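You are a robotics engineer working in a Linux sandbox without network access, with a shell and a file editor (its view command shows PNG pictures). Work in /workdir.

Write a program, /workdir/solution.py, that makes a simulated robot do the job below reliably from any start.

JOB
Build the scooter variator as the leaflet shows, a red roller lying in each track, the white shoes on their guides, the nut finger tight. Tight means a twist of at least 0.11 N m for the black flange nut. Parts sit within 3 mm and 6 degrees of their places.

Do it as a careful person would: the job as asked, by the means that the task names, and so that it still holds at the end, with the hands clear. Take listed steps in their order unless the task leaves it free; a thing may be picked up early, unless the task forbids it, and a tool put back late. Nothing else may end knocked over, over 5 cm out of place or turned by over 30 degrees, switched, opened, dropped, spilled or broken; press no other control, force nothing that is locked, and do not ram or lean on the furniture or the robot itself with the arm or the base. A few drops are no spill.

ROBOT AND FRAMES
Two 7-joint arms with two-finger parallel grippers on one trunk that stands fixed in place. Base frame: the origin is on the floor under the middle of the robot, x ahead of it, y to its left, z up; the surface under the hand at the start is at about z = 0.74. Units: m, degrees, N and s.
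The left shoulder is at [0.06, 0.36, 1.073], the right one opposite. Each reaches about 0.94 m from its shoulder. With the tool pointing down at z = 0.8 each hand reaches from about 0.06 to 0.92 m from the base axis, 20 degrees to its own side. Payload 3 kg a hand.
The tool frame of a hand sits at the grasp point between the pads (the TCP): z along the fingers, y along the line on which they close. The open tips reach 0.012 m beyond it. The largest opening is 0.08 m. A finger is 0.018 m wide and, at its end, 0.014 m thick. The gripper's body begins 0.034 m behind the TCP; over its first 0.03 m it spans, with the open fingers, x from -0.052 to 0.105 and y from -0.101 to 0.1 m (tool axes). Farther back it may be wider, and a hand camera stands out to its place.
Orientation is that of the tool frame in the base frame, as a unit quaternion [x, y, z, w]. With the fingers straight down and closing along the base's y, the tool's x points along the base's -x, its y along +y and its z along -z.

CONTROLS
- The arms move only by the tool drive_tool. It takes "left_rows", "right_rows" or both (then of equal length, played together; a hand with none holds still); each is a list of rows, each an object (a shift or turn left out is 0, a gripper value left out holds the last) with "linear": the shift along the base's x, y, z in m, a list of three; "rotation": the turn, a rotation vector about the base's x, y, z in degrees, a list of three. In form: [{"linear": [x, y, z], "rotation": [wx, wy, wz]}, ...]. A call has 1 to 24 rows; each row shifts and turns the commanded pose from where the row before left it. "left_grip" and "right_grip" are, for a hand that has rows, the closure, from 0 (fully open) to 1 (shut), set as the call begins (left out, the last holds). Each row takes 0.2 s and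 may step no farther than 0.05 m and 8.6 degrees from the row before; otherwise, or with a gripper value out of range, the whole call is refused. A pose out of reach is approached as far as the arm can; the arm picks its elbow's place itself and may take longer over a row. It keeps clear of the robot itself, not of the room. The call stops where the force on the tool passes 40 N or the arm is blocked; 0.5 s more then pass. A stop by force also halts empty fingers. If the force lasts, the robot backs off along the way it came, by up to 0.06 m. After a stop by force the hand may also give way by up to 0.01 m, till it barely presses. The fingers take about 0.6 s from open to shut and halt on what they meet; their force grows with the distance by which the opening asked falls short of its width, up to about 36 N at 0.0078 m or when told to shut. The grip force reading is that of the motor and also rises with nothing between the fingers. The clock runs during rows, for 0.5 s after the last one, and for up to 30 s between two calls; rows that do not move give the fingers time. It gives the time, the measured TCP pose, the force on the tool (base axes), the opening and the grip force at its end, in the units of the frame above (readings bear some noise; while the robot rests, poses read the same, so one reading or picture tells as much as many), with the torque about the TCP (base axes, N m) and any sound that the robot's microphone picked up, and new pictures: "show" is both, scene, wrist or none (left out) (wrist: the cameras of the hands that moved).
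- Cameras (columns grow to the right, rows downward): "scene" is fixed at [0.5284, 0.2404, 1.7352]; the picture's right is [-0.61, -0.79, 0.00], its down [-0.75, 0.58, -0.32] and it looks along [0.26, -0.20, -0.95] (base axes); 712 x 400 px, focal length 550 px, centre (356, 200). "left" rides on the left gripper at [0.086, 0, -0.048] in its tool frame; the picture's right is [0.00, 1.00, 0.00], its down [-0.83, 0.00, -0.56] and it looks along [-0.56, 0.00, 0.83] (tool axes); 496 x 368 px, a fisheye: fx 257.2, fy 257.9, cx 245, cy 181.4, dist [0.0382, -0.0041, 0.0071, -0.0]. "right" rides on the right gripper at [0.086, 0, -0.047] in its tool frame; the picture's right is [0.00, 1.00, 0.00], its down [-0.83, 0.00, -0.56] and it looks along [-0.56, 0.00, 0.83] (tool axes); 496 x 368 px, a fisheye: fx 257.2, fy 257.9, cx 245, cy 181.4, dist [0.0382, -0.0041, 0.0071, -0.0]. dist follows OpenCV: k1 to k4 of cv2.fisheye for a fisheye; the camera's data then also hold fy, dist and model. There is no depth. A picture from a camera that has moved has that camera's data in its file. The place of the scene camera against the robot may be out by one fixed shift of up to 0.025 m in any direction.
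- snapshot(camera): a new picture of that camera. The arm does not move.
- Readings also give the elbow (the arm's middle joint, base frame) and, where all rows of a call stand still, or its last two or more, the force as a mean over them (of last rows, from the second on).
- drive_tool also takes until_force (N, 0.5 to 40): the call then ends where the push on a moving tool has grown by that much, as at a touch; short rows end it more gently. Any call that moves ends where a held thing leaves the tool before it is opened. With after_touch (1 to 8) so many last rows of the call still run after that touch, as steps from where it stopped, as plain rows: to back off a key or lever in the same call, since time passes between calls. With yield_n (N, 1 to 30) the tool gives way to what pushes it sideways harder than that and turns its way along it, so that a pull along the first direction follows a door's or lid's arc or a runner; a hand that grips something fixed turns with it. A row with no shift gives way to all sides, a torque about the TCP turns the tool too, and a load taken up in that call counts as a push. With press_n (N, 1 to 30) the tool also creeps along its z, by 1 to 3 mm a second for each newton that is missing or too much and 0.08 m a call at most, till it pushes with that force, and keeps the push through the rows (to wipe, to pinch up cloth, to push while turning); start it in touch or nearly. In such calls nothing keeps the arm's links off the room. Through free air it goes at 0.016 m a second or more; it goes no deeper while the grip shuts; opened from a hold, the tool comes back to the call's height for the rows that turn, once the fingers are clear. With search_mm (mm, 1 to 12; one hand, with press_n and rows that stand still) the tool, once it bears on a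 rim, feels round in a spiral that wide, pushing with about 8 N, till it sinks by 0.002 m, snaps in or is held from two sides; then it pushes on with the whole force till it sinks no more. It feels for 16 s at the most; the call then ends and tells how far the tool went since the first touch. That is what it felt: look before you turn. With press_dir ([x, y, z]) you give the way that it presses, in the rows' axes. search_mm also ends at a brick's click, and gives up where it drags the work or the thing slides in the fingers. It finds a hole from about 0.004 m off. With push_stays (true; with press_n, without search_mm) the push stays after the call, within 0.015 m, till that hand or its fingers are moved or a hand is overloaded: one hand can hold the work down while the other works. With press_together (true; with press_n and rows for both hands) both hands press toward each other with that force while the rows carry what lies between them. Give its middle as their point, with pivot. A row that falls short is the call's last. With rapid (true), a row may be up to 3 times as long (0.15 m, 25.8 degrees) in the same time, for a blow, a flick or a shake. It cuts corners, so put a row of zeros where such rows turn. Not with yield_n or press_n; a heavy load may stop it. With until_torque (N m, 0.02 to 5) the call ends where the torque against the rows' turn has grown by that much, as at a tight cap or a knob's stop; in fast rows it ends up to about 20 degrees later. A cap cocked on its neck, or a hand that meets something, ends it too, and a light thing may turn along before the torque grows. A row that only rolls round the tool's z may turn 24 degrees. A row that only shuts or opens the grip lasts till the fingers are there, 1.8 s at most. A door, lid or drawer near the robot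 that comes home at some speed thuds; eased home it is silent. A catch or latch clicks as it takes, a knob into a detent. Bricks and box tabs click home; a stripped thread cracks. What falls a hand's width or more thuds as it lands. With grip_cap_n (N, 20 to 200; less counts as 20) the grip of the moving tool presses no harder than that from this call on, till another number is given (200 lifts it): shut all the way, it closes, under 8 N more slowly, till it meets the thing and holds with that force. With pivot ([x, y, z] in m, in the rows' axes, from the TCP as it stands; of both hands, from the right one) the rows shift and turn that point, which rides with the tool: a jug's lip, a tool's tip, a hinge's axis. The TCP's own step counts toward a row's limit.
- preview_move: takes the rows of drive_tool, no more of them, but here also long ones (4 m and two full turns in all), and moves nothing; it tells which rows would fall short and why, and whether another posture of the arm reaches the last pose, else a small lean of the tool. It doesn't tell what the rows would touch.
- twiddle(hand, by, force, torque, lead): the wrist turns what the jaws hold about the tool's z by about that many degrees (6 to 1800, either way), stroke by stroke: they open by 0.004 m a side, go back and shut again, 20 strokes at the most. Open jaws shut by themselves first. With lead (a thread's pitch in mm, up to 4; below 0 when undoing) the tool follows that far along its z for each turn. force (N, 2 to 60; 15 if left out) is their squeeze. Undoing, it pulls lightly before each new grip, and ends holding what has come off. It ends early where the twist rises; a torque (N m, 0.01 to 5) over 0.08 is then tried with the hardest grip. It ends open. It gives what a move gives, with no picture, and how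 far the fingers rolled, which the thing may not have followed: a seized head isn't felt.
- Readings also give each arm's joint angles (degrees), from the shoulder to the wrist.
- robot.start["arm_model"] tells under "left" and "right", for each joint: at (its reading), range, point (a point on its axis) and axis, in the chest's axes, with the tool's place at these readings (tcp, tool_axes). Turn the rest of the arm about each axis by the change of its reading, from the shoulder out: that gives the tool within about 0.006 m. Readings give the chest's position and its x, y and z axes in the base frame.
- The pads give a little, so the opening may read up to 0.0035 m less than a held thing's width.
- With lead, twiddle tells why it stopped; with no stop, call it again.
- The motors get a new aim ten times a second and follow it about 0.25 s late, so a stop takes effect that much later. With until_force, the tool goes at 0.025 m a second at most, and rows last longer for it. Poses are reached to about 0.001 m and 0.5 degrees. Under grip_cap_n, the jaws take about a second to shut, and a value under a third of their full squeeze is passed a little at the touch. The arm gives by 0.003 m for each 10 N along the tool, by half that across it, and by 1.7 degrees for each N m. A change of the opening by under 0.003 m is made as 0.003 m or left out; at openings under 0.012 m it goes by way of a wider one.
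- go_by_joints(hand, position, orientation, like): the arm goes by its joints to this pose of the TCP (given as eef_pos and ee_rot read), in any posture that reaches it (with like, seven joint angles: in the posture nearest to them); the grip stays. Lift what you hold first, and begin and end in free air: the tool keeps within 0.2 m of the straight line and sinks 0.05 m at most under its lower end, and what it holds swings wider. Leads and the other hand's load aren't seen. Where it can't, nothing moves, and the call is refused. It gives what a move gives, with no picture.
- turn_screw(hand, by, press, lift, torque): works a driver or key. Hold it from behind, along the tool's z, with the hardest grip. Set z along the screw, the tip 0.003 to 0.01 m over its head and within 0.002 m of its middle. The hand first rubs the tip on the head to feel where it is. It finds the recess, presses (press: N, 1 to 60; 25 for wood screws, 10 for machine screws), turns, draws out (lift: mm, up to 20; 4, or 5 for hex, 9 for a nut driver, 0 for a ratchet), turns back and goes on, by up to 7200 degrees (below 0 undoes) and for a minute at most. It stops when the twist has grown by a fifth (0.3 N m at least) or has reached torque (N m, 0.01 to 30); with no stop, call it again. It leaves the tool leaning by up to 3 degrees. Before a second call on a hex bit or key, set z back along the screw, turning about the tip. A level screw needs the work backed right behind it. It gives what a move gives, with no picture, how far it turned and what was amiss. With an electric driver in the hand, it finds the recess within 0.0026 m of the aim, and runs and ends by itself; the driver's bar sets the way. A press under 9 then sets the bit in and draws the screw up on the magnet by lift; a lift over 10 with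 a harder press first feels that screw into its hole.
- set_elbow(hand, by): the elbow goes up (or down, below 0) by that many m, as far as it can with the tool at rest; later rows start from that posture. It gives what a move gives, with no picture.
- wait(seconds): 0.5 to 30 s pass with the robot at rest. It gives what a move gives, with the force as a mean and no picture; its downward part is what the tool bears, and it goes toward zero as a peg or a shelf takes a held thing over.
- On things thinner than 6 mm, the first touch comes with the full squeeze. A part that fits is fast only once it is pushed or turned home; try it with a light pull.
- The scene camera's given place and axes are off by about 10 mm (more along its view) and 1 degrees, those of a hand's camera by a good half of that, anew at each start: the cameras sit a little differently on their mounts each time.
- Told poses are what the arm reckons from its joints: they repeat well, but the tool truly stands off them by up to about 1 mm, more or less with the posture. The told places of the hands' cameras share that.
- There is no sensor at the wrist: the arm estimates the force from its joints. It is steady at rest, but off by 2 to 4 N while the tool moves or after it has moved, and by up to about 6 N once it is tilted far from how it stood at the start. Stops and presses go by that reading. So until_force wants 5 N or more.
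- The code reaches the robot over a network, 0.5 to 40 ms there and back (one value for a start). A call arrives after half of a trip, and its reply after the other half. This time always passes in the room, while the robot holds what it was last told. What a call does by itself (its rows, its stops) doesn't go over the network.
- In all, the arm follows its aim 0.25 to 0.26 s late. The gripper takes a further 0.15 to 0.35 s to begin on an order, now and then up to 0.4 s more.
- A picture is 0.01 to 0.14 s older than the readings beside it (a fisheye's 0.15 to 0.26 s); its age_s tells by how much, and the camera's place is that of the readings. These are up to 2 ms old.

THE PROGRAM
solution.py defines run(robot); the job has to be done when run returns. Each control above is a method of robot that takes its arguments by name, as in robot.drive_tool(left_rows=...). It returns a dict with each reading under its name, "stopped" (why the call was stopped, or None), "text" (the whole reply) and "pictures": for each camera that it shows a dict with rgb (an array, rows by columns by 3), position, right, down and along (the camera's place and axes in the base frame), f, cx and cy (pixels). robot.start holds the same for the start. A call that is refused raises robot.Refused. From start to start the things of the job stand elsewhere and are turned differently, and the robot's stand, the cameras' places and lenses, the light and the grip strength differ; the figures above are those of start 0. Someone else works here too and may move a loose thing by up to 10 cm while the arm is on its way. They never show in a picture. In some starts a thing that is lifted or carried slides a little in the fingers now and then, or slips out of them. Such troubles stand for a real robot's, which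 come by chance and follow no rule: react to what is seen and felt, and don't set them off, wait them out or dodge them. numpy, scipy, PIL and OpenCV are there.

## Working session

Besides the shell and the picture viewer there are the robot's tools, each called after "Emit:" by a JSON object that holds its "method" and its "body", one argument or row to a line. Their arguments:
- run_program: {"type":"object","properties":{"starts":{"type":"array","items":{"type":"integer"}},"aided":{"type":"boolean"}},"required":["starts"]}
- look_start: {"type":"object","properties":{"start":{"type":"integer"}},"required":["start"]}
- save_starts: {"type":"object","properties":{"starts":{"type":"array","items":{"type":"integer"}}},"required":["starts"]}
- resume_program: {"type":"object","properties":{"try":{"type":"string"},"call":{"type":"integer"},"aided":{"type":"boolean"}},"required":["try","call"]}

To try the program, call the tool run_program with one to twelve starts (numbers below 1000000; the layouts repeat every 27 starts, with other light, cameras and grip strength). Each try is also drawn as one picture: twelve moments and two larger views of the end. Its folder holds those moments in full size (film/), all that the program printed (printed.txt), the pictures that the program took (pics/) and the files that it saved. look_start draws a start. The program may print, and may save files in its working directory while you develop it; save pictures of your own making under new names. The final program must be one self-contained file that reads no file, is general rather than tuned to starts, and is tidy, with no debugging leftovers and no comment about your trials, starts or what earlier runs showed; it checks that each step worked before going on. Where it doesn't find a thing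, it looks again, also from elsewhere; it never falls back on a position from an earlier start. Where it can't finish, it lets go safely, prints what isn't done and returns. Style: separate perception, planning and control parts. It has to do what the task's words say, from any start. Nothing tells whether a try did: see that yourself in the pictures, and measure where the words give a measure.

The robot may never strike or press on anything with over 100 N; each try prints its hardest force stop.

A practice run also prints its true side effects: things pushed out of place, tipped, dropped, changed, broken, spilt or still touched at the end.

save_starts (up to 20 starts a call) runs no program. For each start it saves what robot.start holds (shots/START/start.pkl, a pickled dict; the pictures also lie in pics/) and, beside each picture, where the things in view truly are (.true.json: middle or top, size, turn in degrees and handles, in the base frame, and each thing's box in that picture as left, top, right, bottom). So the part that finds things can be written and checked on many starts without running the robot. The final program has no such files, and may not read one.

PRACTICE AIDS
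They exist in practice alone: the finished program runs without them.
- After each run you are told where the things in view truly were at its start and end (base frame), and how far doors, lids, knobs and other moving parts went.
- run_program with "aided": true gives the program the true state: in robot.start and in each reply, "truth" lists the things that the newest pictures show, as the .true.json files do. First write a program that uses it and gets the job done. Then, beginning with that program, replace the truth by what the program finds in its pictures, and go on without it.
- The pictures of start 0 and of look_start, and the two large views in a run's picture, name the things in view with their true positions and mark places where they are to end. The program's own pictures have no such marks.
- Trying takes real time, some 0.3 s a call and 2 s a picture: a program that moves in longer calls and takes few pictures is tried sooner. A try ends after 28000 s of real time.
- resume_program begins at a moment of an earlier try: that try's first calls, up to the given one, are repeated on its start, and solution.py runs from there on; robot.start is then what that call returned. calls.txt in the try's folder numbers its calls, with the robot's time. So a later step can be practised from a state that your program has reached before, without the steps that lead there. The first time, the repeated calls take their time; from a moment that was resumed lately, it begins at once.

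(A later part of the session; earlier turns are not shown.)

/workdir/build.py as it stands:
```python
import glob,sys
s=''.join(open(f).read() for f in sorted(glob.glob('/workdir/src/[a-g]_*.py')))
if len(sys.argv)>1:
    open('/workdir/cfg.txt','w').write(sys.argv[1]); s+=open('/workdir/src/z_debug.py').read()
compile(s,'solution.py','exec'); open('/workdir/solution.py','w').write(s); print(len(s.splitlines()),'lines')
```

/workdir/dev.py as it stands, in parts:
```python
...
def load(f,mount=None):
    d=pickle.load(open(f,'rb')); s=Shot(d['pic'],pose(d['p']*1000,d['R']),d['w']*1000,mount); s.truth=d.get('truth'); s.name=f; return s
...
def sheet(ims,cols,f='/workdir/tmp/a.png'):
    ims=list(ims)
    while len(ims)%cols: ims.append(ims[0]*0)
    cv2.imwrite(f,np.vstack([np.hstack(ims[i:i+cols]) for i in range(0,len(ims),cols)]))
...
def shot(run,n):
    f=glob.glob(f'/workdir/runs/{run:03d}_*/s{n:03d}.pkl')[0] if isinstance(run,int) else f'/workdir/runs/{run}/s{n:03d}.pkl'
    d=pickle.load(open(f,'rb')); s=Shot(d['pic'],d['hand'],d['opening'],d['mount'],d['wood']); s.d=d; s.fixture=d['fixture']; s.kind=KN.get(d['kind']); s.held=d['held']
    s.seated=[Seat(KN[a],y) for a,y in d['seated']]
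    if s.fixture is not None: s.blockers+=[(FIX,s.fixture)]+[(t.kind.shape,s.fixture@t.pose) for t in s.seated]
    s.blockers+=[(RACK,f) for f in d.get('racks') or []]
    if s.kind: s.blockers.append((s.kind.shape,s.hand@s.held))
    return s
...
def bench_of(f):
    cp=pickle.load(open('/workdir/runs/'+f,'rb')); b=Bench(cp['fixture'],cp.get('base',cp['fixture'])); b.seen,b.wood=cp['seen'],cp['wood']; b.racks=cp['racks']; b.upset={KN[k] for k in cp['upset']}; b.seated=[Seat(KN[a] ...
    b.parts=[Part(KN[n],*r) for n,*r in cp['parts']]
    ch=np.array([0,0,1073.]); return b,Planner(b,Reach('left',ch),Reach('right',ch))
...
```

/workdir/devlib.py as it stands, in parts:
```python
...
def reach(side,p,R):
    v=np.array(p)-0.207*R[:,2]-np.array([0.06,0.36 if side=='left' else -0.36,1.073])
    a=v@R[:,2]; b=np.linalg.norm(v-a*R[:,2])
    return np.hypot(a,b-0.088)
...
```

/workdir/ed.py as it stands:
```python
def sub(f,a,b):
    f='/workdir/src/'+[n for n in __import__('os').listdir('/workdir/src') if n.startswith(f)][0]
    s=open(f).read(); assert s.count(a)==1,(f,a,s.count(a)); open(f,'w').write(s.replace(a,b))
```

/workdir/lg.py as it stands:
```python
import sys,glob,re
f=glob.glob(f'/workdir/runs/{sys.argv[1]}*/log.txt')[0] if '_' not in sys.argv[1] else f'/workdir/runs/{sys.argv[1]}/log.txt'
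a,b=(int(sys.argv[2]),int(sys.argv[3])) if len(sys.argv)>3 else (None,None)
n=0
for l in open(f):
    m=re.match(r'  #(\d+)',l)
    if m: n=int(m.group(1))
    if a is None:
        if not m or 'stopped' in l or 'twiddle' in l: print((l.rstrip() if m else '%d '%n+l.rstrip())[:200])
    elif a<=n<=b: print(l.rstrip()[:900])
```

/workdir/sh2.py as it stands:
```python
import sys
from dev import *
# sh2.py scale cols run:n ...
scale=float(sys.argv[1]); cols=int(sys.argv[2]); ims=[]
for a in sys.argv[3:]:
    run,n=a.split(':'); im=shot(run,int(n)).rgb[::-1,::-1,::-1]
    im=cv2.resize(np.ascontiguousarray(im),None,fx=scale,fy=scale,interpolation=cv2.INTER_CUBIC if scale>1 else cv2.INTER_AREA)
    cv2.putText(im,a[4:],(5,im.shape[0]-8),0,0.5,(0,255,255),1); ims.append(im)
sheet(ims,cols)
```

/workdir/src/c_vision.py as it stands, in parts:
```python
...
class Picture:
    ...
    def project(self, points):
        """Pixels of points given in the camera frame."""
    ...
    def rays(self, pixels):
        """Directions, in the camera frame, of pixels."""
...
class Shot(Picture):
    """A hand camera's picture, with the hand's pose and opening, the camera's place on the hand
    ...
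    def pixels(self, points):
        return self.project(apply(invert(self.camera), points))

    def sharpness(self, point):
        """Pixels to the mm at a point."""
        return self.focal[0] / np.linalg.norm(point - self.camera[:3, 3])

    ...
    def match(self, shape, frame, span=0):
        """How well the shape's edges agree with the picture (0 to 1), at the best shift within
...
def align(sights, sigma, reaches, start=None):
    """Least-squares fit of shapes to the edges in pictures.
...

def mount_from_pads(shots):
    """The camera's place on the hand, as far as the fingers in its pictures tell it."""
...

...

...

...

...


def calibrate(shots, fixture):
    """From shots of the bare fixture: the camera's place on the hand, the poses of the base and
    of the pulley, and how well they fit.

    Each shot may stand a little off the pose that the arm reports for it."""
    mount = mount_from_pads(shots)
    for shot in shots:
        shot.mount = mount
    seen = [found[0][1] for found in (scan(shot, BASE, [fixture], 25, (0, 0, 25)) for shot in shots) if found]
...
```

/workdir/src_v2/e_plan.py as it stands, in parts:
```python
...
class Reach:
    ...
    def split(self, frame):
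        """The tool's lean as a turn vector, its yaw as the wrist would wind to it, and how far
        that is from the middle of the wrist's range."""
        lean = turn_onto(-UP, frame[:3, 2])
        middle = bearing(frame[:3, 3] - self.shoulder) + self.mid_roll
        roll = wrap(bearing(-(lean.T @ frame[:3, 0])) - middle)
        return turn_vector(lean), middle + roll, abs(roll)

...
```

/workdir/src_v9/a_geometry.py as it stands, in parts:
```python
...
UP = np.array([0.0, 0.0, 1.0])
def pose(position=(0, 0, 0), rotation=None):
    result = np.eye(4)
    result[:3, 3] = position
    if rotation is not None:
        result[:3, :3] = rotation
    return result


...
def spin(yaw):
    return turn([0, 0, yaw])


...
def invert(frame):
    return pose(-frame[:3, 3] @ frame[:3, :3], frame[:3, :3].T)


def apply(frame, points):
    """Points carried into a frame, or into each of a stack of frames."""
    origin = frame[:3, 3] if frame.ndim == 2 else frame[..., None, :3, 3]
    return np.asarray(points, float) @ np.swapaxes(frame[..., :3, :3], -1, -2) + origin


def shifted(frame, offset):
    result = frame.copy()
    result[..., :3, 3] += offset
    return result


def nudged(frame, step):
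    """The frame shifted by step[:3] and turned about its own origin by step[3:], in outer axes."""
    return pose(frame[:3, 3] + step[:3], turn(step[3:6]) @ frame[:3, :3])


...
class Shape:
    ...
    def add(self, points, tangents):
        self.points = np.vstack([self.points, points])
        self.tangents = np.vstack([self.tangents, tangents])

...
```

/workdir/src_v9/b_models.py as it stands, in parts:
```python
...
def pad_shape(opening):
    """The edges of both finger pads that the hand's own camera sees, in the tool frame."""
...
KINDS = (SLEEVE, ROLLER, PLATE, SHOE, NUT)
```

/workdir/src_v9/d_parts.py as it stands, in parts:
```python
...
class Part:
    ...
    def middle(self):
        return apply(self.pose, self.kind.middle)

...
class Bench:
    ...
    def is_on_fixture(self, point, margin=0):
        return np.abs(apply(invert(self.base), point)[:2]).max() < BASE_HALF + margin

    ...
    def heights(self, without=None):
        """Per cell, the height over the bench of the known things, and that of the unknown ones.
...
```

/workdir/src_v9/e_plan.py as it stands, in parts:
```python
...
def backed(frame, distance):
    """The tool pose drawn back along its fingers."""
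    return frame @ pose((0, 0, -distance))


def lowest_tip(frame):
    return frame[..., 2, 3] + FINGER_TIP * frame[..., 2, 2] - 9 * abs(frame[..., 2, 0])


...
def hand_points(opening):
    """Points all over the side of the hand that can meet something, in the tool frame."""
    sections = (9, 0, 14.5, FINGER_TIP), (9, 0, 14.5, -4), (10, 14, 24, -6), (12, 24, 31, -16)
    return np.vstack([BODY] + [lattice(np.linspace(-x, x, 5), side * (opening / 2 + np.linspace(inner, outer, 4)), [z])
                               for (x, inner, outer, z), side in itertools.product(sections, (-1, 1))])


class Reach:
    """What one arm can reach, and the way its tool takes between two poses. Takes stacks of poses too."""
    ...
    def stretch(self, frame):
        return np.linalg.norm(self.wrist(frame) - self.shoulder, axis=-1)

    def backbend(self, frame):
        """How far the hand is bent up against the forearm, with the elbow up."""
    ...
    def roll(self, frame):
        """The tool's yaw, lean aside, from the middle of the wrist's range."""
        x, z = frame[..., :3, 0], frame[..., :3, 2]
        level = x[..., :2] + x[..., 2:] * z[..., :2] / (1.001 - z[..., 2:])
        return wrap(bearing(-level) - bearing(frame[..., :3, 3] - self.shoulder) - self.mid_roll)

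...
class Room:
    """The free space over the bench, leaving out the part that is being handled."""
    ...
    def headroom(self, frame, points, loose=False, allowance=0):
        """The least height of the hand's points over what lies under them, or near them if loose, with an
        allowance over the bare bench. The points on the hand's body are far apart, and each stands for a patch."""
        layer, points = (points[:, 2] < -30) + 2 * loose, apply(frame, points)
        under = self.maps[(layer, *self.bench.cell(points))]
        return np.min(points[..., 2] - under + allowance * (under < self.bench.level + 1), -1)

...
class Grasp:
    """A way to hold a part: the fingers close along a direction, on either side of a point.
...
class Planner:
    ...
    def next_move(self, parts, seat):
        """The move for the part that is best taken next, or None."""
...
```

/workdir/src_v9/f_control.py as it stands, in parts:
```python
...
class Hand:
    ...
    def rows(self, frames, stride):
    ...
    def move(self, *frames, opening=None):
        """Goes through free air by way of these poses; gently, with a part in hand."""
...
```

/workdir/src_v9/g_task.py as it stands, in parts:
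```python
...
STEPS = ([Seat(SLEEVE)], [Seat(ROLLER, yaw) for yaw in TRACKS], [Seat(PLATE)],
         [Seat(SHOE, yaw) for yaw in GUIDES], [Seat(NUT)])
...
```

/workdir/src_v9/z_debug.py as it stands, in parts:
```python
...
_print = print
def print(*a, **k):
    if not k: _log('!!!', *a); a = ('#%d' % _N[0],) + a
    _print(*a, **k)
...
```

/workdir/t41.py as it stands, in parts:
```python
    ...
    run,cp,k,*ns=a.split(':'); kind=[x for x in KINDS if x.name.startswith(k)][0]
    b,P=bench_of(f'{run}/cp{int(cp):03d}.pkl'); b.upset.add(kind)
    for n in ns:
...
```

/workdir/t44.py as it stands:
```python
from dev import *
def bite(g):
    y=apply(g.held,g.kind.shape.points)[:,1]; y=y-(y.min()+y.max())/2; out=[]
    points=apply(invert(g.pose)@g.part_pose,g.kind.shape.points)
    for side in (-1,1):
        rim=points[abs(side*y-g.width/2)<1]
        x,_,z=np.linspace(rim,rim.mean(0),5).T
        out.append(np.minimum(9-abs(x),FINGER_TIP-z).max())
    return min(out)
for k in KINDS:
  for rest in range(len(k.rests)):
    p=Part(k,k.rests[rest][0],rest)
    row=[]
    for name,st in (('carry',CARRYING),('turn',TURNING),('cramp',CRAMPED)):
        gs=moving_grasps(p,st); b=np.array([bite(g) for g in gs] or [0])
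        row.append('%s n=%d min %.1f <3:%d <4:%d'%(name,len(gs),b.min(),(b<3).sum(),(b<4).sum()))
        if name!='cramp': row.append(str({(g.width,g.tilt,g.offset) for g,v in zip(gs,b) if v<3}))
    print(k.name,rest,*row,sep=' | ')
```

```bash
cd /workdir; python - <<'E'
import re
from ed import sub
s=open('src/c_vision.py').read()
old=s[s.index('def mount_from_pads'):s.index('def calibrate')]
sub('c',old,'''def mount_from_pads(shots):
    """The camera's place on the hand, as far as the fingers in its pictures tell it."""
    pads = [(shot, pad_shape(shot.opening)) for shot in shots]

    def score(mount, span):
        return np.mean([shot.match(shape, shot.camera @ invert(mount), span)[0] for shot, shape in pads])

    def slid(mount, shot, shape):
        tip, (_, shift) = apply(invert(mount), (8, 0, 4)), shot.match(shape, shot.camera @ invert(mount), 50)
        return mount @ pose(tip - shot.rays(shot.project(tip) + shift) * np.linalg.norm(tip))

    def fitted(mount):
        sights = [(shot, shape, lambda x: invert(nudged(mount, x))) for shot, shape in pads]
        return nudged(mount, align(sights, [4, 4, 4, 0.5, 0.5, 0.5], (6, 4, 3, 2, 1.5)))

    guesses = [slid(shots[0].mount @ pose((0, 0, depth)), *pad) for depth in range(-28, 29, 2) for pad in pads]
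    return max(map(fitted, sorted(guesses, key=lambda mount: score(mount, 3))[-6:]), key=lambda mount: score(mount, 0))


''')
E
cat > t54.py <<'E'
from dev import *
import sys
rng=np.random.default_rng(int(sys.argv[1])); runs=pickle.load(open('tmp/calruns.pkl','rb'))+['runs/044_start66']
runs=runs[int(sys.argv[1])%2::2]
errs=[];t0=time.time()
for r in runs:
    for ns in ((3,5,7,9),(13,15,17,19,21)):
        try: ds=[pickle.load(open(f'{r}/s{n:03d}.pkl','rb')) for n in ns]
        except FileNotFoundError: continue
        if ds[0]['mount'] is not None: continue
        mk=lambda m=None:[Shot(d['pic'],d['hand'],d['opening'],m) for d in ds]
        ref=mount_from_pads(mk())
        off=np.clip(rng.normal(size=3)*2,-3.5,3.5)*(3.8,3.8,6.6)
        m=mount_from_pads(mk(ref@pose(off)))
        _,b,p,sc=calibrate(mk(ref@pose(off)),pose((785+rng.normal()*4,60+rng.normal()*4,740),spin(rng.normal()*1.5)))
        e=np.linalg.norm((m-ref)[:3,3]); errs.append((e,sc,np.linalg.norm(b[:3,3]-(785,60,740))))
        if e>1 or sc<0.65 or errs[-1][2]>2: print(r,ns[0],off,(m-ref)[:3,3],'%.2f'%sc,b[:3,3],flush=True)
errs=np.array(errs); print(len(errs),'median',np.median(errs,0),'worst',errs[:,0].max(),errs[:,1].min(),errs[:,2].max(),'%.0fs'%(time.time()-t0))
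E
(timeout 560 python t54.py 0 > tmp/o0.txt 2>&1 &) ; timeout 560 python t54.py 1; sleep 5; cat tmp/o0.txt
```

```text
runs/016_start1 13 [-4.08  4.42  4.81] [ 0.06 -0.02  0.13] 0.83 [785.23  61.17 741.85]
runs/020_start5 13 [13.3  -8.45 -4.98] [0.1  0.03 0.18] 0.80 [786.19  58.87 741.57]
runs/032_start32 13 [ 0.26  0.1  -9.43] [0.05 0.07 0.1 ] 0.80 [786.13  61.66 740.14]
38 median [0.27 0.8  0.71] worst 0.48259461441249335 0.766756221652031 2.2723949061569026 215s
```

```bash
cd /workdir; sleep 20; cat tmp/o0.txt; python lg.py 044_start64 540 580 | cut -c1-200
```

```text
40 median [0.31 0.8  0.79] worst 0.6712479554035001 0.7613853514194489 1.9542189787878692 223s
  #540 r 3 | 789.5 -46.8 796.9 F 0.5 -2.0 1.2 w34.8
  #541 r 1 show=wrist | 789.5 -46.9 796.9 F 0.5 -1.9 1.1 w34.8
 seen shoe 2 794.1 -38.2 747.9 0.72 true -0.1 1.2 0.1 yaw 121
  #542 r 2 | 791.2 -43.4 780.4 F 1.9 -1.3 0.8 w34.8
  #543 r 6 til_force=8 | 793.7 -39.4 756.0 F 0.6 -0.6 -0.1 w34.8
  #544 r 4 ight_grip=1.0 | 793.7 -39.4 756.0 F 0.6 -0.6 0.0 w19.8
  #545 r 3 til_force=12 | 793.5 -39.5 763.5 F 0.1 -0.5 0.0 w19.8
put right shoe 2 714.2 -72.0 748.3
  #546 r 13 | 715.3 -73.9 762.5 F 0.8 -0.7 1.2 w19.8
  #547 r 5 til_force=6 | 715.3 -73.1 756.1 F 0.1 -0.5 3.4 w19.8
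  #548 r 3 ight_grip=0.6 | 714.9 -73.0 755.1 F 0.6 -0.3 1.0 w31.8
  #549 r 2 | 717.6 -78.0 784.5 F 0.8 -1.1 0.6 w31.8
pick right shoe 2 714.2 -72.0 748.3 w18 yaw -60 tilt 52 cant 0 skew 0 off 4 stretch 688
  #550 r 4 ight_grip=0.0 | 710.1 -54.2 809.5 F 0.7 -1.5 0.9 w79.8
  #551 r 1 show=wrist | 710.1 -54.6 809.3 F 0.7 -1.5 0.9 w79.8
  #552 r 18 ight_grip=0.0 | 732.0 -76.1 809.6 F 0.9 -1.8 0.0 w79.8
  #553 r 1 show=wrist | 732.0 -76.1 809.6 F 0.9 -1.9 0.0 w79.8
  #554 r 24 ight_grip=0.0 | 712.8 -71.5 809.6 F 0.9 -1.5 0.5 w79.8
  #555 r 9 ight_grip=0.0 | 706.4 -70.6 810.4 F 0.9 0.3 0.0 w79.8
  #556 r 1 show=wrist | 706.3 -70.4 810.5 F 0.9 0.3 -0.1 w79.8
  #557 r 24 ight_grip=0.62 | 735.4 -113.4 810.9 F 0.5 -2.3 0.1 w30.0
  #558 r 23 ight_grip=0.62 | 760.6 -151.6 822.8 F 0.4 -0.3 1.1 w30.0
  #559 r 1 show=wrist | 760.7 -151.8 822.6 F 0.3 -0.5 0.7 w30.0
  #560 r 3 | 734.4 -106.9 783.3 F 1.5 -1.4 1.8 w30.0
  #561 r 1 show=wrist | 734.6 -107.2 783.4 F 1.4 -1.4 1.5 w30.0
 seen shoe 2 712.0 -73.6 748.0 0.64 true -1.0 0.6 0.0 yaw 140
  #562 r 6 | 732.4 -99.8 777.8 F 1.5 -0.7 0.4 w30.0
  #563 r 4 | 731.4 -100.5 777.7 F 1.5 -0.5 0.5 w30.0
  #564 r 4 | 731.2 -100.3 777.5 F 1.4 -0.3 0.5 w30.0
!!! Setback: the right hand fell short of its aim.
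=== recover shoe 0 call 564 clock 1246.6
  #565 r 3 ight_grip=0.55 | 731.2 -100.3 777.5 F 1.3 -0.3 0.4 w36.0
  #566 r 2 | 732.2 -102.8 780.2 F 1.4 0.0 0.2 w36.0
  #567 r 2 | 735.1 -106.4 783.9 F 1.4 -0.6 0.1 w36.0
  #568 r 2 | 734.8 -107.7 785.8 F 1.1 -1.4 0.3 w36.0
!!! Setback: the right hand fell short of its aim.
=== recover shoe 0 call 568 clock 1250.2
  #569 r 3 ight_grip=0.47 | 734.8 -107.8 785.7 F 1.1 -1.5 0.3 w42.0
  #570 r 2 | 736.1 -110.8 787.9 F 0.2 -0.6 -0.1 w42.0
  #571 r 2 | 737.1 -113.6 790.9 F 0.6 -1.3 0.8 w42.0
  #572 r 2 | 737.6 -116.7 792.9 F 1.0 -1.5 1.0 w42.0
!!! Setback: the right hand fell short of its aim.
=== recover shoe 0 call 572 clock 1253.9
  #573 r 3 ight_grip=0.4 | 737.5 -116.6 792.9 F 1.1 -1.4 1.0 w48.0
  #574 r 2 | 738.9 -119.1 795.9 F 0.4 -0.7 0.5 w48.0
  #575 r 2 | 739.2 -121.4 797.2 F 0.5 -0.9 0.9 w48.0
  #576 r 2 | 739.6 -122.1 798.2 F 0.7 -1.4 1.3 w48.0
!!! Setback: the right hand fell short of its aim.
=== recover shoe 0 call 576 clock 1257.5
  #577 r 3 ight_grip=0.32 | 739.6 -122.1 798.2 F 0.6 -1.3 1.4 w54.0
  #578 r 2 | 740.1 -125.0 800.6 F 0.5 -1.4 0.3 w54.0
  #579 r 2 | 743.3 -130.1 806.5 F 0.7 -0.4 -0.1 w54.0
  #580 r 2 | 743.3 -132.3 807.8 F 0.7 0.0 0.1 w54.0
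!!! Setback: the right hand fell short of its aim.
=== recover shoe 0 call 580 clock 1261.1
```

```bash
cd /workdir; sed -n '560,566p' runs/044_start64/calls.txt | cut -c1-300; cat > hook8.py <<'E'
def hook(job):
    h=job.helper; r=job.robot._r
    _print(r.start['right_joint angles'], r.start['right_elbow'], h.pose[:3,2], h.reach.backbend(h.pose), h.reach.roll(h.pose), h.reach.stretch(h.pose))
    _print([j['range'] for j in pickle_start['arm_model']['right']['joints']] if 'joints' in pickle_start['arm_model']['right'] else pickle_start['arm_model']['right'])
    _print(r.preview_move(right_rows=h.rows([backed(h.pose,30)],40))['text'][:600])
    _print(r.preview_move(right_rows=h.rows([shifted(h.pose,100*UP)],40))['text'][:600])
    raise SystemExit
pickle_start=_pk.load(open('/workdir/shots/0/start.pkl','rb'))
E
python build.py "{'cp':'runs/044_start64/cp564.pkl','hook':'hook8.py'}"
```

```text
560 1220.0 s drive_tool
561 1220.7 s drive_tool
562 1245.2 s drive_tool
563 1245.9 s drive_tool
564 1246.6 s drive_tool
565 1247.9 s drive_tool
566 1248.8 s drive_tool
2421 lines
```

Emit:
{"method": "resume_program", "body": {
  "try": "044_start64",
  "call": 564
}}

```text
start 64: the program ran to its end; ended at 1247 s after 2 calls; force stops 0; side effects: none; picture: runs/045_start64/film.png
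truly, at the start (base frame, m): pulley sleeve middle [0.673, 0.036, 0.761], turned -57.0 degrees; ramp plate middle [0.898, -0.089, 0.747], turned -125.0 degrees; red roller weight middle [0.755, 0.38, 0.757], turned -90.0 degrees; red roller weight middle [0.765, 0.354, 0.757], turned -88.0 degrees; red roller weight middle [0.755, 0.28, 0.757], turned -90.0 degrees; red roller weight middle [0.858, 0.38, 0.757], turned -90.0 degrees; red roller weight middle [0.855, 0.33, 0.757], turned -90.0 degrees; red roller weight middle [0.855, 0.28, 0.757], turned -90.0 degrees; white guide shoe middle [0.657, -0.073, 0.749], turned -7.0 degrees; white guide shoe middle [0.662, -0.209, 0.749], turned 31.0 degrees; white guide shoe middle [0.673, -0.15, 0.749], turned -29.0 degrees; black flange nut middle [0.716, -0.18, 0.746], turned -107.0 degrees
truly, at the end (base frame, m): pulley sleeve middle [0.785, 0.06, 0.773], turned -178.0 degrees; ramp plate middle [0.785, 0.06, 0.801], turned -90.0 degrees; red roller weight middle [0.763, 0.073, 0.778], turned -30.0 degrees; red roller weight middle [0.808, 0.073, 0.778], turned -150.0 degrees; red roller weight middle [0.786, 0.086, 0.778], turned -90.0 degrees; red roller weight middle [0.808, 0.047, 0.778], turned -29.0 degrees; red roller weight middle [0.785, 0.034, 0.778], turned -90.0 degrees; red roller weight middle [0.762, 0.048, 0.778], turned 30.0 degrees; white guide shoe middle [0.711, -0.073, 0.748], turned 140.0 degrees; white guide shoe middle [0.825, 0.06, 0.799], turned 0.0 degrees; white guide shoe middle [0.765, 0.094, 0.799], turned 121.0 degrees; black flange nut middle [0.716, -0.18, 0.746], turned -107.0 degrees; leaflet middle [1.089, -0.059, 0.873], turned -89.0 degrees; black damper rubber middle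 [0.685, -0.492, 0.754], turned -90.0 degrees; black damper rubber middle [0.81, -0.492, 0.754], turned -90.0 degrees
[5.2, 86.9, 16.5, 25.3, 26.3, 96.0, 56.8] [0.3759, -0.308, 1.0112] [-0.5   0.6  -0.63] -47.55175583359679 -116.54611313999399 719.2148491525217
{'at': [19.04, 0.03, 7.91, 117.72, -0.23, 62.09, 26.94], 'range': [[-164.0, 164.0], [-99.0, 99.0], [-164.0, 164.0], [6.0, 174.0], [-164.0, 164.0], [-33.0, 179.0], [-209.0, 119.0]], 'point': [[0.06, -0.36, 0.0], [0.06, -0.36, 0.0], [0.0601, -0.36, 0.316], [0.1337, -0.3226, 0.316], [0.4709, -0.1512, 0.2102], [0.4709, -0.1512, 0.2102], [0.5497, -0.1114, 0.1034]], 'axis': [[0.0, 0.0, 1.0], [-0.3262, 0.9453, 0.0], [0.0005, 0.0002, 1.0], [-0.4531, 0.8915, 0.0001], [0.7889, 0.401, -0.4656], [-0.4547, 0.8906, -0.0034], [0.004, -0.0018, -1.0]], 'slides': [False, False, False, False, False, False, False], 'tcp': [0.5501, -0.1115, 0.0034], 'tool_axes': [[-1.0, -0.0019, -0.004], [-0.0019, 1.0, -0.0018], [0.004, -0.0018, -1.0]]}
right hand would fall short: row 1 (row 1: the arm is stretched; short by 0.027 m and 0.0 degrees; no clear posture reaches the last pose from here; it does with the tool turned by [12.0, -15.0, -23.0] degrees about the base axes)
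every row is in reach
```

```bash
cd /workdir; python - <<'E'
from ed import sub
sub('e','for back in (12, 24, 60):','for back in (12, 24, 60, 105):')
sub('f','''    def hold_at(self''','''    def withdraw(self, distance):
        """Draws the fingers back along their length or, where the arm is too short for that, upward."""
        frame = backed(self.pose, distance)
        self.move(frame if self.reach.stretch(frame) < Reach.LIMIT else shifted(self.pose, distance * UP))

    def hold_at(self''')
sub('g','''        if Room(self.bench, part).headroom(grasp.pose, hand_points(grasp.opening)) < -2.5:
            return False''','''        if (Room(self.bench, part).headroom(grasp.pose, hand_points(grasp.opening)) < -2.5
                or max(hand.reach.stretch(backed(grasp.pose, back)) for back in (0, 24)) > Reach.LIMIT + 3):
            return False''')
sub('g','''        self.bench.add(part)
        hand.move(backed(hand.pose, 30))''','''        self.bench.add(part)
        hand.withdraw(30)''')
sub('g','hand.move(backed(hand.pose, 40))','hand.withdraw(40)')
sub('g','''Hand.SPAN))
        hand.move(backed(hand.pose, 30))''','''Hand.SPAN))
        hand.withdraw(30)''')
E
python lg.py 044_start63 | sed -n '/^144 /,/^400 /p' | grep -v ' fixture \|in hand\|gripped' | cut -c1-170 | head -120
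```

```text
144 !!! Setback: the roller slipped out of the fingers.
144 === recover roller 30 call 144 clock 282.3
148 inspect 778.3 149.9 822.0 230
148 known: rol(854,330,757)0.73 rol(854,280,757)0.73 rol(852,358,757)0.71 rol(770,161,749)0.78
152  evidence roller 30 2 0.95
152  evidence roller 90 2 0.85
152  evidence roller 150 2 0.00
152  evidence roller 210 2 0.00
152  evidence roller 270 2 0.00
152  evidence roller 330 2 -0.02
152 compared
152 known: rol(854,330,757)0.73 rol(854,280,757)0.73 rol(852,358,757)0.71 rol(770,161,749)0.78
152 === fit roller 150 call 152 clock 294.4
152 pick left roller 0 770.1 160.7 749.2 w14 yaw -56 tilt 0 cant 0 skew 0 off -4 stretch 655
156  seen nothing
156 pick left roller 0 856.4 211.0 749.2 w14 yaw -109 tilt 0 cant -9 skew 0 off 4 stretch 700
160  seen roller 0 855.9 211.7 749.2 0.75 true 0.1 -0.7 -0.2 yaw -112
164 *** DROP at row 19 of 24
167 !!! Setback: the roller slipped out of the fingers.
167 === recover roller 30 call 167 clock 320.1
171 inspect 767.6 82.9 846.3 230
171 known: rol(854,330,757)0.73 rol(854,280,757)0.73 rol(852,358,757)0.71
175  evidence roller 30 2 0.92
175  evidence roller 90 2 0.18
175  evidence roller 150 2 0.00
175  evidence roller 210 2 0.00
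175  evidence roller 270 2 0.00
175  evidence roller 330 2 -0.03
175  seen roller -1 786.9 97.9 789.6 0.71 true 0.1 0.1 2.4 yaw -152
175 compared
175 known: rol(854,330,757)0.73 rol(854,280,757)0.73 rol(852,358,757)0.71 rol-1(787,98,790)0.71
175 === fit roller 90 call 175 clock 332.5
175 pick left roller 0 851.9 357.9 757.2 w14 yaw -94 tilt 0 cant -6 skew 0 off 4 stretch 690
179  seen roller 0 852.3 358.1 757.2 0.77 true 0.7 -0.1 -0.2 yaw -90
179 pick left roller 0 854.2 280.2 757.2 w14 yaw -87 tilt 0 cant -6 skew 0 off 4 stretch 698
183  seen roller 0 854.6 280.1 757.2 0.77 true 0.4 -0.1 -0.2 yaw -90
  #193 l 4 til_force=7 | 785.4 80.6 805.4 F 1.4 -1.7 -0.6 w13.2 stopped in row 4 (left hand): the force on the tool changed by as much as was asked; the c
  #194 l 3 til_force=7 | 785.7 80.5 805.2 F 0.3 -0.5 -0.5 w13.2 stopped in row 3 (left hand): the force on the tool changed by as much as was asked; the c
  #196 l 3 til_force=7 | 787.7 79.8 805.0 F -0.9 -2.2 1.4 w13.2 stopped in row 3 (left hand): the force on the tool changed by as much as was asked; the c
  #198 l 3 til_force=7 | 788.7 79.8 804.8 F -2.3 -0.5 0.3 w13.2 stopped in row 3 (left hand): the force on the tool changed by as much as was asked; the c
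  #206 l 4 til_force=7 | 784.6 80.3 805.1 F -1.4 0.7 -0.8 w13.2 stopped in row 4 (left hand): the force on the tool changed by as much as was asked; the c
  #207 l 3 til_force=7 | 785.3 80.2 805.0 F -0.9 0.0 -0.5 w13.2 stopped in row 3 (left hand): the force on the tool changed by as much as was asked; the c
  #209 l 3 til_force=7 | 788.9 80.0 804.8 F 1.2 -0.5 0.6 w13.2 stopped in row 3 (left hand): the force on the tool changed by as much as was asked; the c
  #211 l 3 til_force=7 | 790.8 80.4 804.9 F 0.4 -0.2 1.2 w13.2 stopped in row 3 (left hand): the force on the tool changed by as much as was asked; the c
  #219 l 4 til_force=7 | 785.1 81.0 805.2 F -0.4 -2.5 -2.2 w13.2 stopped in row 4 (left hand): the force on the tool changed by as much as was asked; the c
  #220 l 3 til_force=7 | 785.4 81.0 805.1 F 0.2 -2.7 -1.2 w13.2 stopped in row 3 (left hand): the force on the tool changed by as much as was asked; the c
  #222 l 3 til_force=7 | 788.0 80.8 804.9 F -0.4 -1.6 0.8 w13.2 stopped in row 3 (left hand): the force on the tool changed by as much as was asked; the c
  #224 l 3 til_force=7 | 788.8 80.8 804.7 F 0.3 -1.5 1.4 w13.2 stopped in row 3 (left hand): the force on the tool changed by as much as was asked; the c
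225 !!! Setback: the roller doesn't go in.
225 === recover roller 30 call 225 clock 503.0
225 put left roller 0 804.9 191.7 749.2
231 inspect 789.2 81.3 843.8 230
231 known: rol(854,330,757)0.73 rol-1(787,98,790)0.71 rol(852,358,757)1.00 rol(805,192,749)1.00
235  evidence roller 30 2 0.94
235  evidence roller 90 2 0.26
235  evidence roller 150 2 -0.16
235  evidence roller 210 2 0.00
235  evidence roller 270 2 0.00
235  evidence roller 330 2 -0.03
235  seen roller -1 784.6 96.2 788.8 0.73 true 0.4 0.8 1.2 yaw 98
235 compared
235 known: rol(854,330,757)0.73 rol(852,358,757)1.00 rol(805,192,749)1.00 rol-1(785,96,789)0.73
235 === fit roller 90 call 235 clock 523.4
235 pick left roller 0 804.9 191.7 749.2 w14 yaw -90 tilt 0 cant 0 skew 0 off 4 stretch 685
239  seen roller 0 807.2 191.1 749.2 0.81 true 0.8 -0.1 -0.2 yaw -90
  #250 l 4 til_force=7 | 784.3 81.7 812.8 F 0.4 -4.6 0.7 w13.2 stopped in row 3 (left hand): the force on the tool changed by as much as was asked; the c
  #251 l 4 til_force=7 | 783.9 82.3 812.5 F -0.4 -3.1 1.3 w13.2 stopped in row 3 (left hand): the force on the tool changed by as much as was asked; the c
  #252 l 2 press_n=10 search_mm=2 | 783.9 76.9 806.3 F -0.1 -1.1 -1.0 w13.2 stopped in row 2 (left hand): it sank and bears again, or is held from two sides; the comm
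  #253 l 3 til_force=7 | 784.1 76.9 806.3 F 0.3 -0.3 -1.4 w13.2 stopped in row 3 (left hand): the force on the tool changed by as much as was asked; the c
  #255 l 3 til_force=7 | 785.2 77.4 806.5 F 1.0 -3.9 -0.5 w13.2 stopped in row 2 (left hand): the force on the tool changed by as much as was asked; the c
  #263 l 4 til_force=7 | 785.4 78.5 808.7 F -0.2 -3.6 -1.0 w13.2 stopped in row 4 (left hand): the force on the tool changed by as much as was asked; the c
  #264 l 4 til_force=7 | 784.8 77.8 807.4 F -0.2 -4.7 -3.0 w13.2 stopped in row 3 (left hand): the force on the tool changed by as much as was asked; the c
  #266 l 3 til_force=7 | 783.3 77.5 806.8 F 0.0 -2.7 -0.8 w13.2 stopped in row 2 (left hand): the force on the tool changed by as much as was asked; the c
  #268 l 3 til_force=7 | 782.7 75.4 806.3 F 0.3 0.3 -0.1 w13.2 stopped in row 2 (left hand): the force on the tool changed by as much as was asked; the c
  #279 l 4 til_force=7 | 785.5 80.3 809.8 F 0.2 -0.8 -1.7 w13.5 stopped in row 3 (left hand): the force on the tool changed by as much as was asked; the c
  #280 l 4 til_force=7 | 784.6 78.3 805.2 F 0.5 -3.3 -2.0 w13.5 stopped in row 3 (left hand): the force on the tool changed by as much as was asked; the c
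  #281 l 2 press_n=10 search_mm=2 | 785.3 77.8 804.2 F -1.8 2.3 0.0 w13.5 stopped in row 2 (left hand): it sank and bears again, or is held from two sides; the comm
  #282 l 3 til_force=7 | 785.3 77.9 804.2 F -0.9 1.4 -1.3 w13.5 stopped in row 3 (left hand): the force on the tool changed by as much as was asked; the c
  #283 l 2 press_n=10 search_mm=2 | 784.6 78.1 804.8 F 1.6 -0.1 -1.2 w13.5 stopped in row 2 (left hand): it sank and bears again, or is held from two sides; the comm
  #284 l 3 til_force=7 | 785.0 78.0 804.4 F 0.3 1.3 -0.6 w13.5 stopped in row 3 (left hand): the force on the tool changed by as much as was asked; the c
285 !!! Setback: the roller doesn't go in.
285 === recover roller 30 call 285 clock 646.4
285 put left roller 0 804.9 191.7 749.2
291 inspect 785.1 78.1 843.3 230
291 known: rol(854,330,757)0.73 rol(852,358,757)1.00 rol-1(785,96,789)0.73 rol(805,192,749)1.00
295  evidence roller 30 2 0.93
295  evidence roller 90 2 0.30
295  evidence roller 150 2 -0.15
295  evidence roller 210 2 0.00
295  evidence roller 270 2 0.00
295  evidence roller 330 2 -0.03
295  seen roller -1 784.7 97.2 788.7 0.81 true 0.3 0.8 1.3 yaw 166
295 compared
295 known: rol(854,330,757)0.73 rol(852,358,757)1.00 rol(805,192,749)1.00 rol-1(785,97,789)0.81
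295 === fit roller 90 call 295 clock 666.8
295 pick left roller 0 804.9 191.7 749.2 w14 yaw -90 tilt 0 cant 0 skew 0 off 4 stretch 685
299  seen roller 0 803.6 193.2 749.2 0.83 true 0.4 -0.2 -0.2 yaw -91
  #312 l 4 til_force=7 | 784.8 80.9 807.7 F 1.2 0.6 -2.2 w13.5 stopped in row 2 (left hand): the force on the tool changed by as much as was asked; the c
  #313 l 3 til_force=7 | 785.0 81.0 808.2 F 0.0 0.5 -1.3 w13.5 stopped in row 3 (left hand): the force on the tool changed by as much as was asked; the c
  #314 l 2 press_n=10 search_mm=2 | 784.1 80.4 799.2 F -0.6 0.3 0.1 w13.5 stopped in row 2 (left hand): it sank and bears again, or is held from two sides; the comm
318  evidence roller 90 1 0.18
322  evidence roller 90 2 0.15
322 !!! Setback: a roller doesn't sit right.
322 === recover roller 30 call 322 clock 705.6
326 inspect 783.0 51.8 862.7 230
326 known: rol(854,330,757)0.73 rol(852,358,757)1.00 rol-1(785,97,789)0.81 rol1(809,200,747)0.91
330  evidence roller 30 2 0.93
330  evidence roller 90 2 0.16
330  evidence roller 150 2 -0.19
330  evidence roller 210 2 0.00
330  evidence roller 270 2 0.00
330  evidence roller 330 2 -0.03
330  seen roller 0 781.9 97.7 790.9 0.61 true -0.9 0.3 0.1 yaw -87
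330 compared
330 known: rol(854,330,757)0.73 rol(852,358,757)1.00 rol1(809,200,747)0.91 rol(782,98,791)0.61
330 === fit roller 90 call 330 clock 716.0
330 pick left roller 0 854.1 330.2 757.2 w14 yaw 103 tilt 36 cant 0 skew 10 off 0 stretch 697
335  seen roller 0 855.1 329.6 757.2 0.76 true -0.1 0.4 -0.2 yaw -90
338 put left roller 0 804.9 335.7 749.2
  #340 l 5 til_force=6 | 803.5 334.5 757.6 F -1.4 0.5 -1.5 w13.5 stopped in row 5 (left hand): the force on the tool changed by as much as was asked; the c
```

```bash
cd /workdir; python lg.py 044_start63 | sed -n '/^390 /,/=== fit ramp/p' | grep 'seen roller -1\|seen roller . 7[5-9].\.. [0-9][0-9]\.\|pick\|push\|!!!' | cut -c1-120 | tail -32; ls runs/044_start63/s17[0-9].pkl runs/044_start63/s8[0-1]*.pkl | xargs -n1 basename | tr '\n' ' '; python sh2.py 1.0 3 044_start63:173 044_start63:175 044_start63:233 044_start63:328 044_start63:330 044_start63:803 2>&1 | tail -1
```

```text
390 !!! Setback: the roller doesn't go in.
400  seen roller -1 784.7 97.3 788.8 0.81 true 0.3 0.7 1.2 yaw -129
400 pick left roller 0 708.9 191.7 749.2 w14 yaw -90 tilt 0 cant 0 skew 0 off 4 stretch 593
448 !!! Setback: the roller doesn't go in.
458  seen roller -1 785.0 96.9 788.8 0.76 true 0.0 0.1 1.2 yaw -127
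458 pick left roller 0 708.9 191.7 749.2 w14 yaw -90 tilt 0 cant 0 skew 0 off 4 stretch 593
507 !!! Setback: the roller doesn't go in.
517  seen roller -1 784.9 97.6 788.6 0.80 true 0.1 0.4 1.4 yaw -26
517 pick left roller 0 708.9 191.7 749.2 w14 yaw -90 tilt 0 cant 0 skew 0 off 4 stretch 593
564 !!! Setback: the roller doesn't go in.
574  seen roller -1 784.8 97.2 788.6 0.80 true 0.2 0.8 1.4 yaw -18
574 pick left roller 0 708.9 191.7 749.2 w14 yaw -90 tilt 0 cant 0 skew 0 off 4 stretch 593
619 !!! Setback: the roller doesn't go in.
629  seen roller -1 784.5 99.5 790.0 0.75 true -0.5 -1.5 1.0 yaw 44
629 pick left roller 0 708.9 191.7 749.2 w14 yaw -90 tilt 0 cant 0 skew 0 off 4 stretch 593
676 !!! Setback: the roller doesn't go in.
686  seen roller -1 784.6 99.0 789.6 0.74 true 0.4 0.0 1.4 yaw 38
686 pick left roller 0 708.9 191.7 749.2 w14 yaw -90 tilt 0 cant 0 skew 0 off 4 stretch 593
731 !!! Setback: the roller doesn't go in.
741  seen roller -1 783.5 99.5 791.8 0.72 true 0.5 -0.5 0.2 yaw -8
741 pick left roller -1 783.5 99.5 791.8 w14 yaw -15 tilt -32 cant 12 skew -16 off 0 stretch 599
749 pick left roller 0 708.9 191.7 749.2 w14 yaw -90 tilt 0 cant 0 skew 0 off 4 stretch 593
795 !!! Setback: the roller doesn't go in.
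805 pick left roller 0 660.9 143.7 749.2 w14 yaw -180 tilt 0 cant 0 skew 0 off 4 stretch 557
809 pick left roller 0 708.9 191.7 749.2 w14 yaw -90 tilt 0 cant 0 skew 0 off 4 stretch 593
828 pick left roller 1 809.4 199.6 747.2 w18 yaw -90 tilt -20 cant 0 skew 0 off 0 stretch 678
839 pick left roller 0 676.9 271.7 749.2 w14 yaw -180 tilt 0 cant 0 skew 0 off 4 stretch 541
858 pick left roller 0 664.7 149.9 749.2 w14 yaw 3 tilt 0 cant 0 skew 0 off -4 stretch 558
880 pick left roller 0 852.3 358.1 757.2 w14 yaw 92 tilt 0 cant 3 skew 0 off 4 stretch 701
s171.pkl s173.pkl s175.pkl s177.pkl s179.pkl s801.pkl s803.pkl s805.pkl s807.pkl s809.pkl s811.pkl s813.pkl s817.pkl s819.pkl 
```

```bash
cd /workdir; cat > t55.py <<'E'
from dev import *
import sys
# t55.py run n... : close crops of the pulley
ims=[]
for n in sys.argv[2:]:
    s=shot(sys.argv[1],int(n)); c=s.pixels(apply(s.fixture,(0,0,50))); r=62*s.sharpness(apply(s.fixture,(0,0,50))); k=165/r
    im=cv2.warpAffine(np.ascontiguousarray(s.rgb[:,:,::-1]),np.array([[-k,0,165+k*c[0]],[0,-k,165+k*c[1]]]),(330,330),flags=cv2.INTER_CUBIC)
    cv2.putText(im,n,(4,14),0,0.5,(0,255,255)); ims.append(im)
sheet(ims,4)
E
python t55.py 044_start63 173 175 233 235 328 330 803 805
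```

```text
(no output)
```

View /workdir/tmp/a.png

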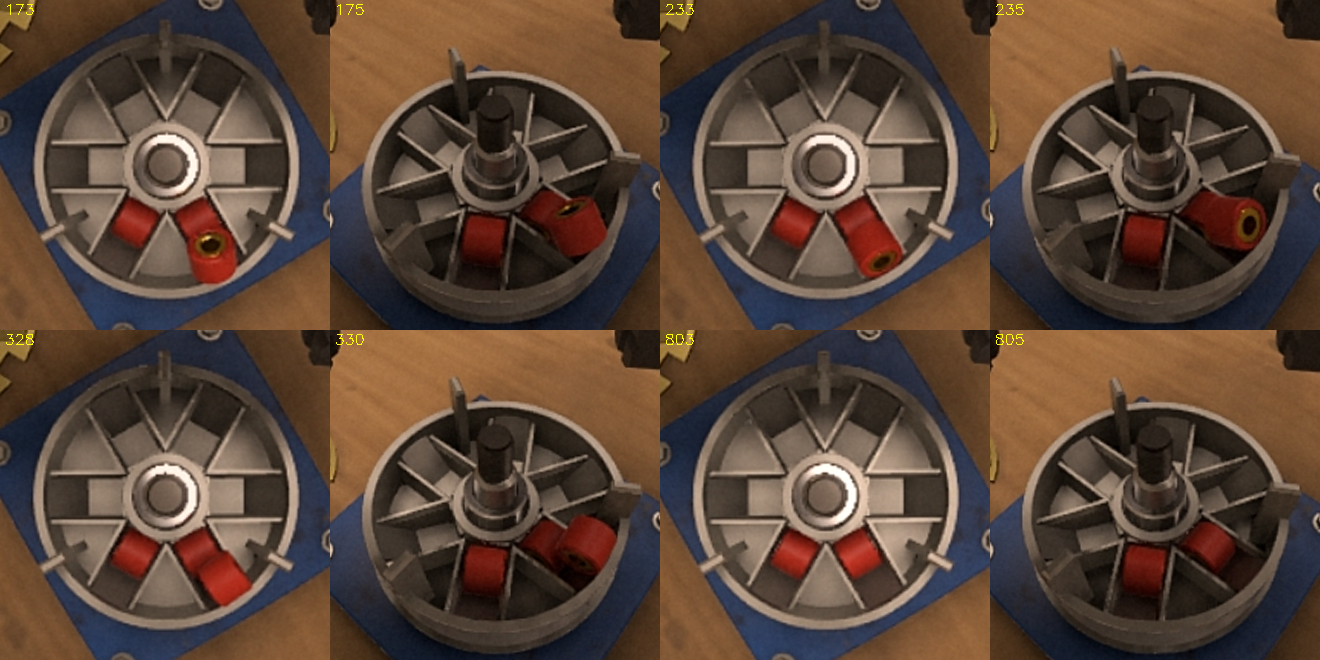

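```bash
cd /workdir; python - <<'E'
from ed import sub
sub('e','''    The finger tips go down by depth from its middle; on a round side they have to pass that."""''','''    The finger tips go down by depth from its middle."""''')
sub('e','''            if abs(closing[2]) < 0.55 and tips < (-2 if is_round else heights.max() - 4 - point[2]):
                if not (is_round and any(style[3:])):
                    found.append(Grasp(part, closing, width, point, tips, *style))''','''            if abs(closing[2]) < 0.55 and point[2] + tips < heights.max() - 4 and not (is_round and any(style[3:])):
                found.append(Grasp(part, closing, width, point, tips, *style))''')
E
cat > t56.py <<'E'
from dev import *
import sys
for a in sys.argv[1:]:
    run,cp=a.split(':'); b,P=bench_of(f'{run}/cp{int(cp):03d}.pkl')
    for p in b.parts:
        if not (p.stray or b.is_on_fixture(p.middle,20)): continue
        t0=time.time(); m=P.next_move([p],STEPS[KINDS.index(p.kind)][-1]); g=getattr(m,'grasp',None)
        print(a,p.kind.name,p.middle,'axis',p.pose[:3,2],'%.0fs'%(time.time()-t0),type(m).__name__,m and m.reach.side,g and (g.width,g.tilt,g.offset,g.cant,g.skew,round(lowest_tip(g.pose)-p.middle[2],1),g.pose[:3,1]))
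E
python t56.py 044_start63:175 044_start63:235 044_start63:295 044_start63:330 044_start63:400; python t44.py | cut -c1-130
```

```text
044_start63:175 roller [786.9   97.85 789.63] axis [ 0.25  0.84 -0.48] 1s NoneType None None
044_start63:235 roller [784.63  96.24 788.81] axis [-0.02 -0.7  -0.71] 1s NoneType None None
044_start63:295 roller [784.7   97.23 788.7 ] axis [0.02 0.47 0.88] 1s NoneType None None
044_start63:330 roller [781.85  97.74 790.91] axis [1.   0.05 0.  ] 1s NoneType None None
044_start63:400 roller [784.71  97.34 788.79] axis [0.01 0.46 0.89] 1s NoneType None None
sleeve | 0 | carry n=288 min 7.8 <3:0 <4:0 | set() | turn n=108 min 3.8 <3:0 <4:24 | set() | cramp n=6432 min 3.1 <3:0 <4:456
sleeve | 1 | carry n=108 min 3.1 <3:0 <4:18 | set() | turn n=12 min 4.3 <3:0 <4:0 | set() | cramp n=988 min 3.0 <3:0 <4:194
roller | 0 | carry n=96 min 4.7 <3:0 <4:0 | set() | turn n=12 min 4.4 <3:0 <4:0 | set() | cramp n=956 min 3.1 <3:0 <4:144
roller | 1 | carry n=288 min 7.0 <3:0 <4:0 | set() | turn n=108 min 4.3 <3:0 <4:0 | set() | cramp n=3876 min 3.1 <3:0 <4:576
ramp plate | 0 | carry n=288 min 5.5 <3:0 <4:0 | set() | turn n=100 min 3.1 <3:0 <4:12 | set() | cramp n=2048 min 3.0 <3:0 <4:620
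shoe | 0 | carry n=160 min 6.9 <3:0 <4:0 | set() | turn n=12 min 7.4 <3:0 <4:0 | set() | cramp n=1320 min 3.0 <3:0 <4:132
shoe | 1 | carry n=160 min 4.9 <3:0 <4:0 | set() | turn n=12 min 5.1 <3:0 <4:0 | set() | cramp n=1138 min 3.0 <3:0 <4:236
shoe | 2 | carry n=160 min 6.3 <3:0 <4:0 | set() | turn n=12 min 5.1 <3:0 <4:0 | set() | cramp n=1340 min 3.0 <3:0 <4:236
shoe | 3 | carry n=160 min 6.8 <3:0 <4:0 | set() | turn n=12 min 6.0 <3:0 <4:0 | set() | cramp n=1478 min 3.1 <3:0 <4:236
shoe | 4 | carry n=160 min 6.7 <3:0 <4:0 | set() | turn n=12 min 6.0 <3:0 <4:0 | set() | cramp n=1506 min 3.0 <3:0 <4:194
shoe | 5 | carry n=160 min 6.7 <3:0 <4:0 | set() | turn n=12 min 6.0 <3:0 <4:0 | set() | cramp n=1506 min 3.0 <3:0 <4:194
nut | 0 | carry n=240 min 5.4 <3:0 <4:0 | set() | turn n=18 min 4.1 <3:0 <4:0 | set() | cramp n=996 min 3.0 <3:0 <4:300
nut | 1 | carry n=288 min 5.0 <3:0 <4:0 | set() | turn n=96 min 3.1 <3:0 <4:24 | set() | cramp n=1440 min 3.2 <3:0 <4:408
nut | 2 | carry n=128 min 3.4 <3:0 <4:10 | set() | turn n=16 min 3.6 <3:0 <4:3 | set() | cramp n=1180 min 3.0 <3:0 <4:226
```

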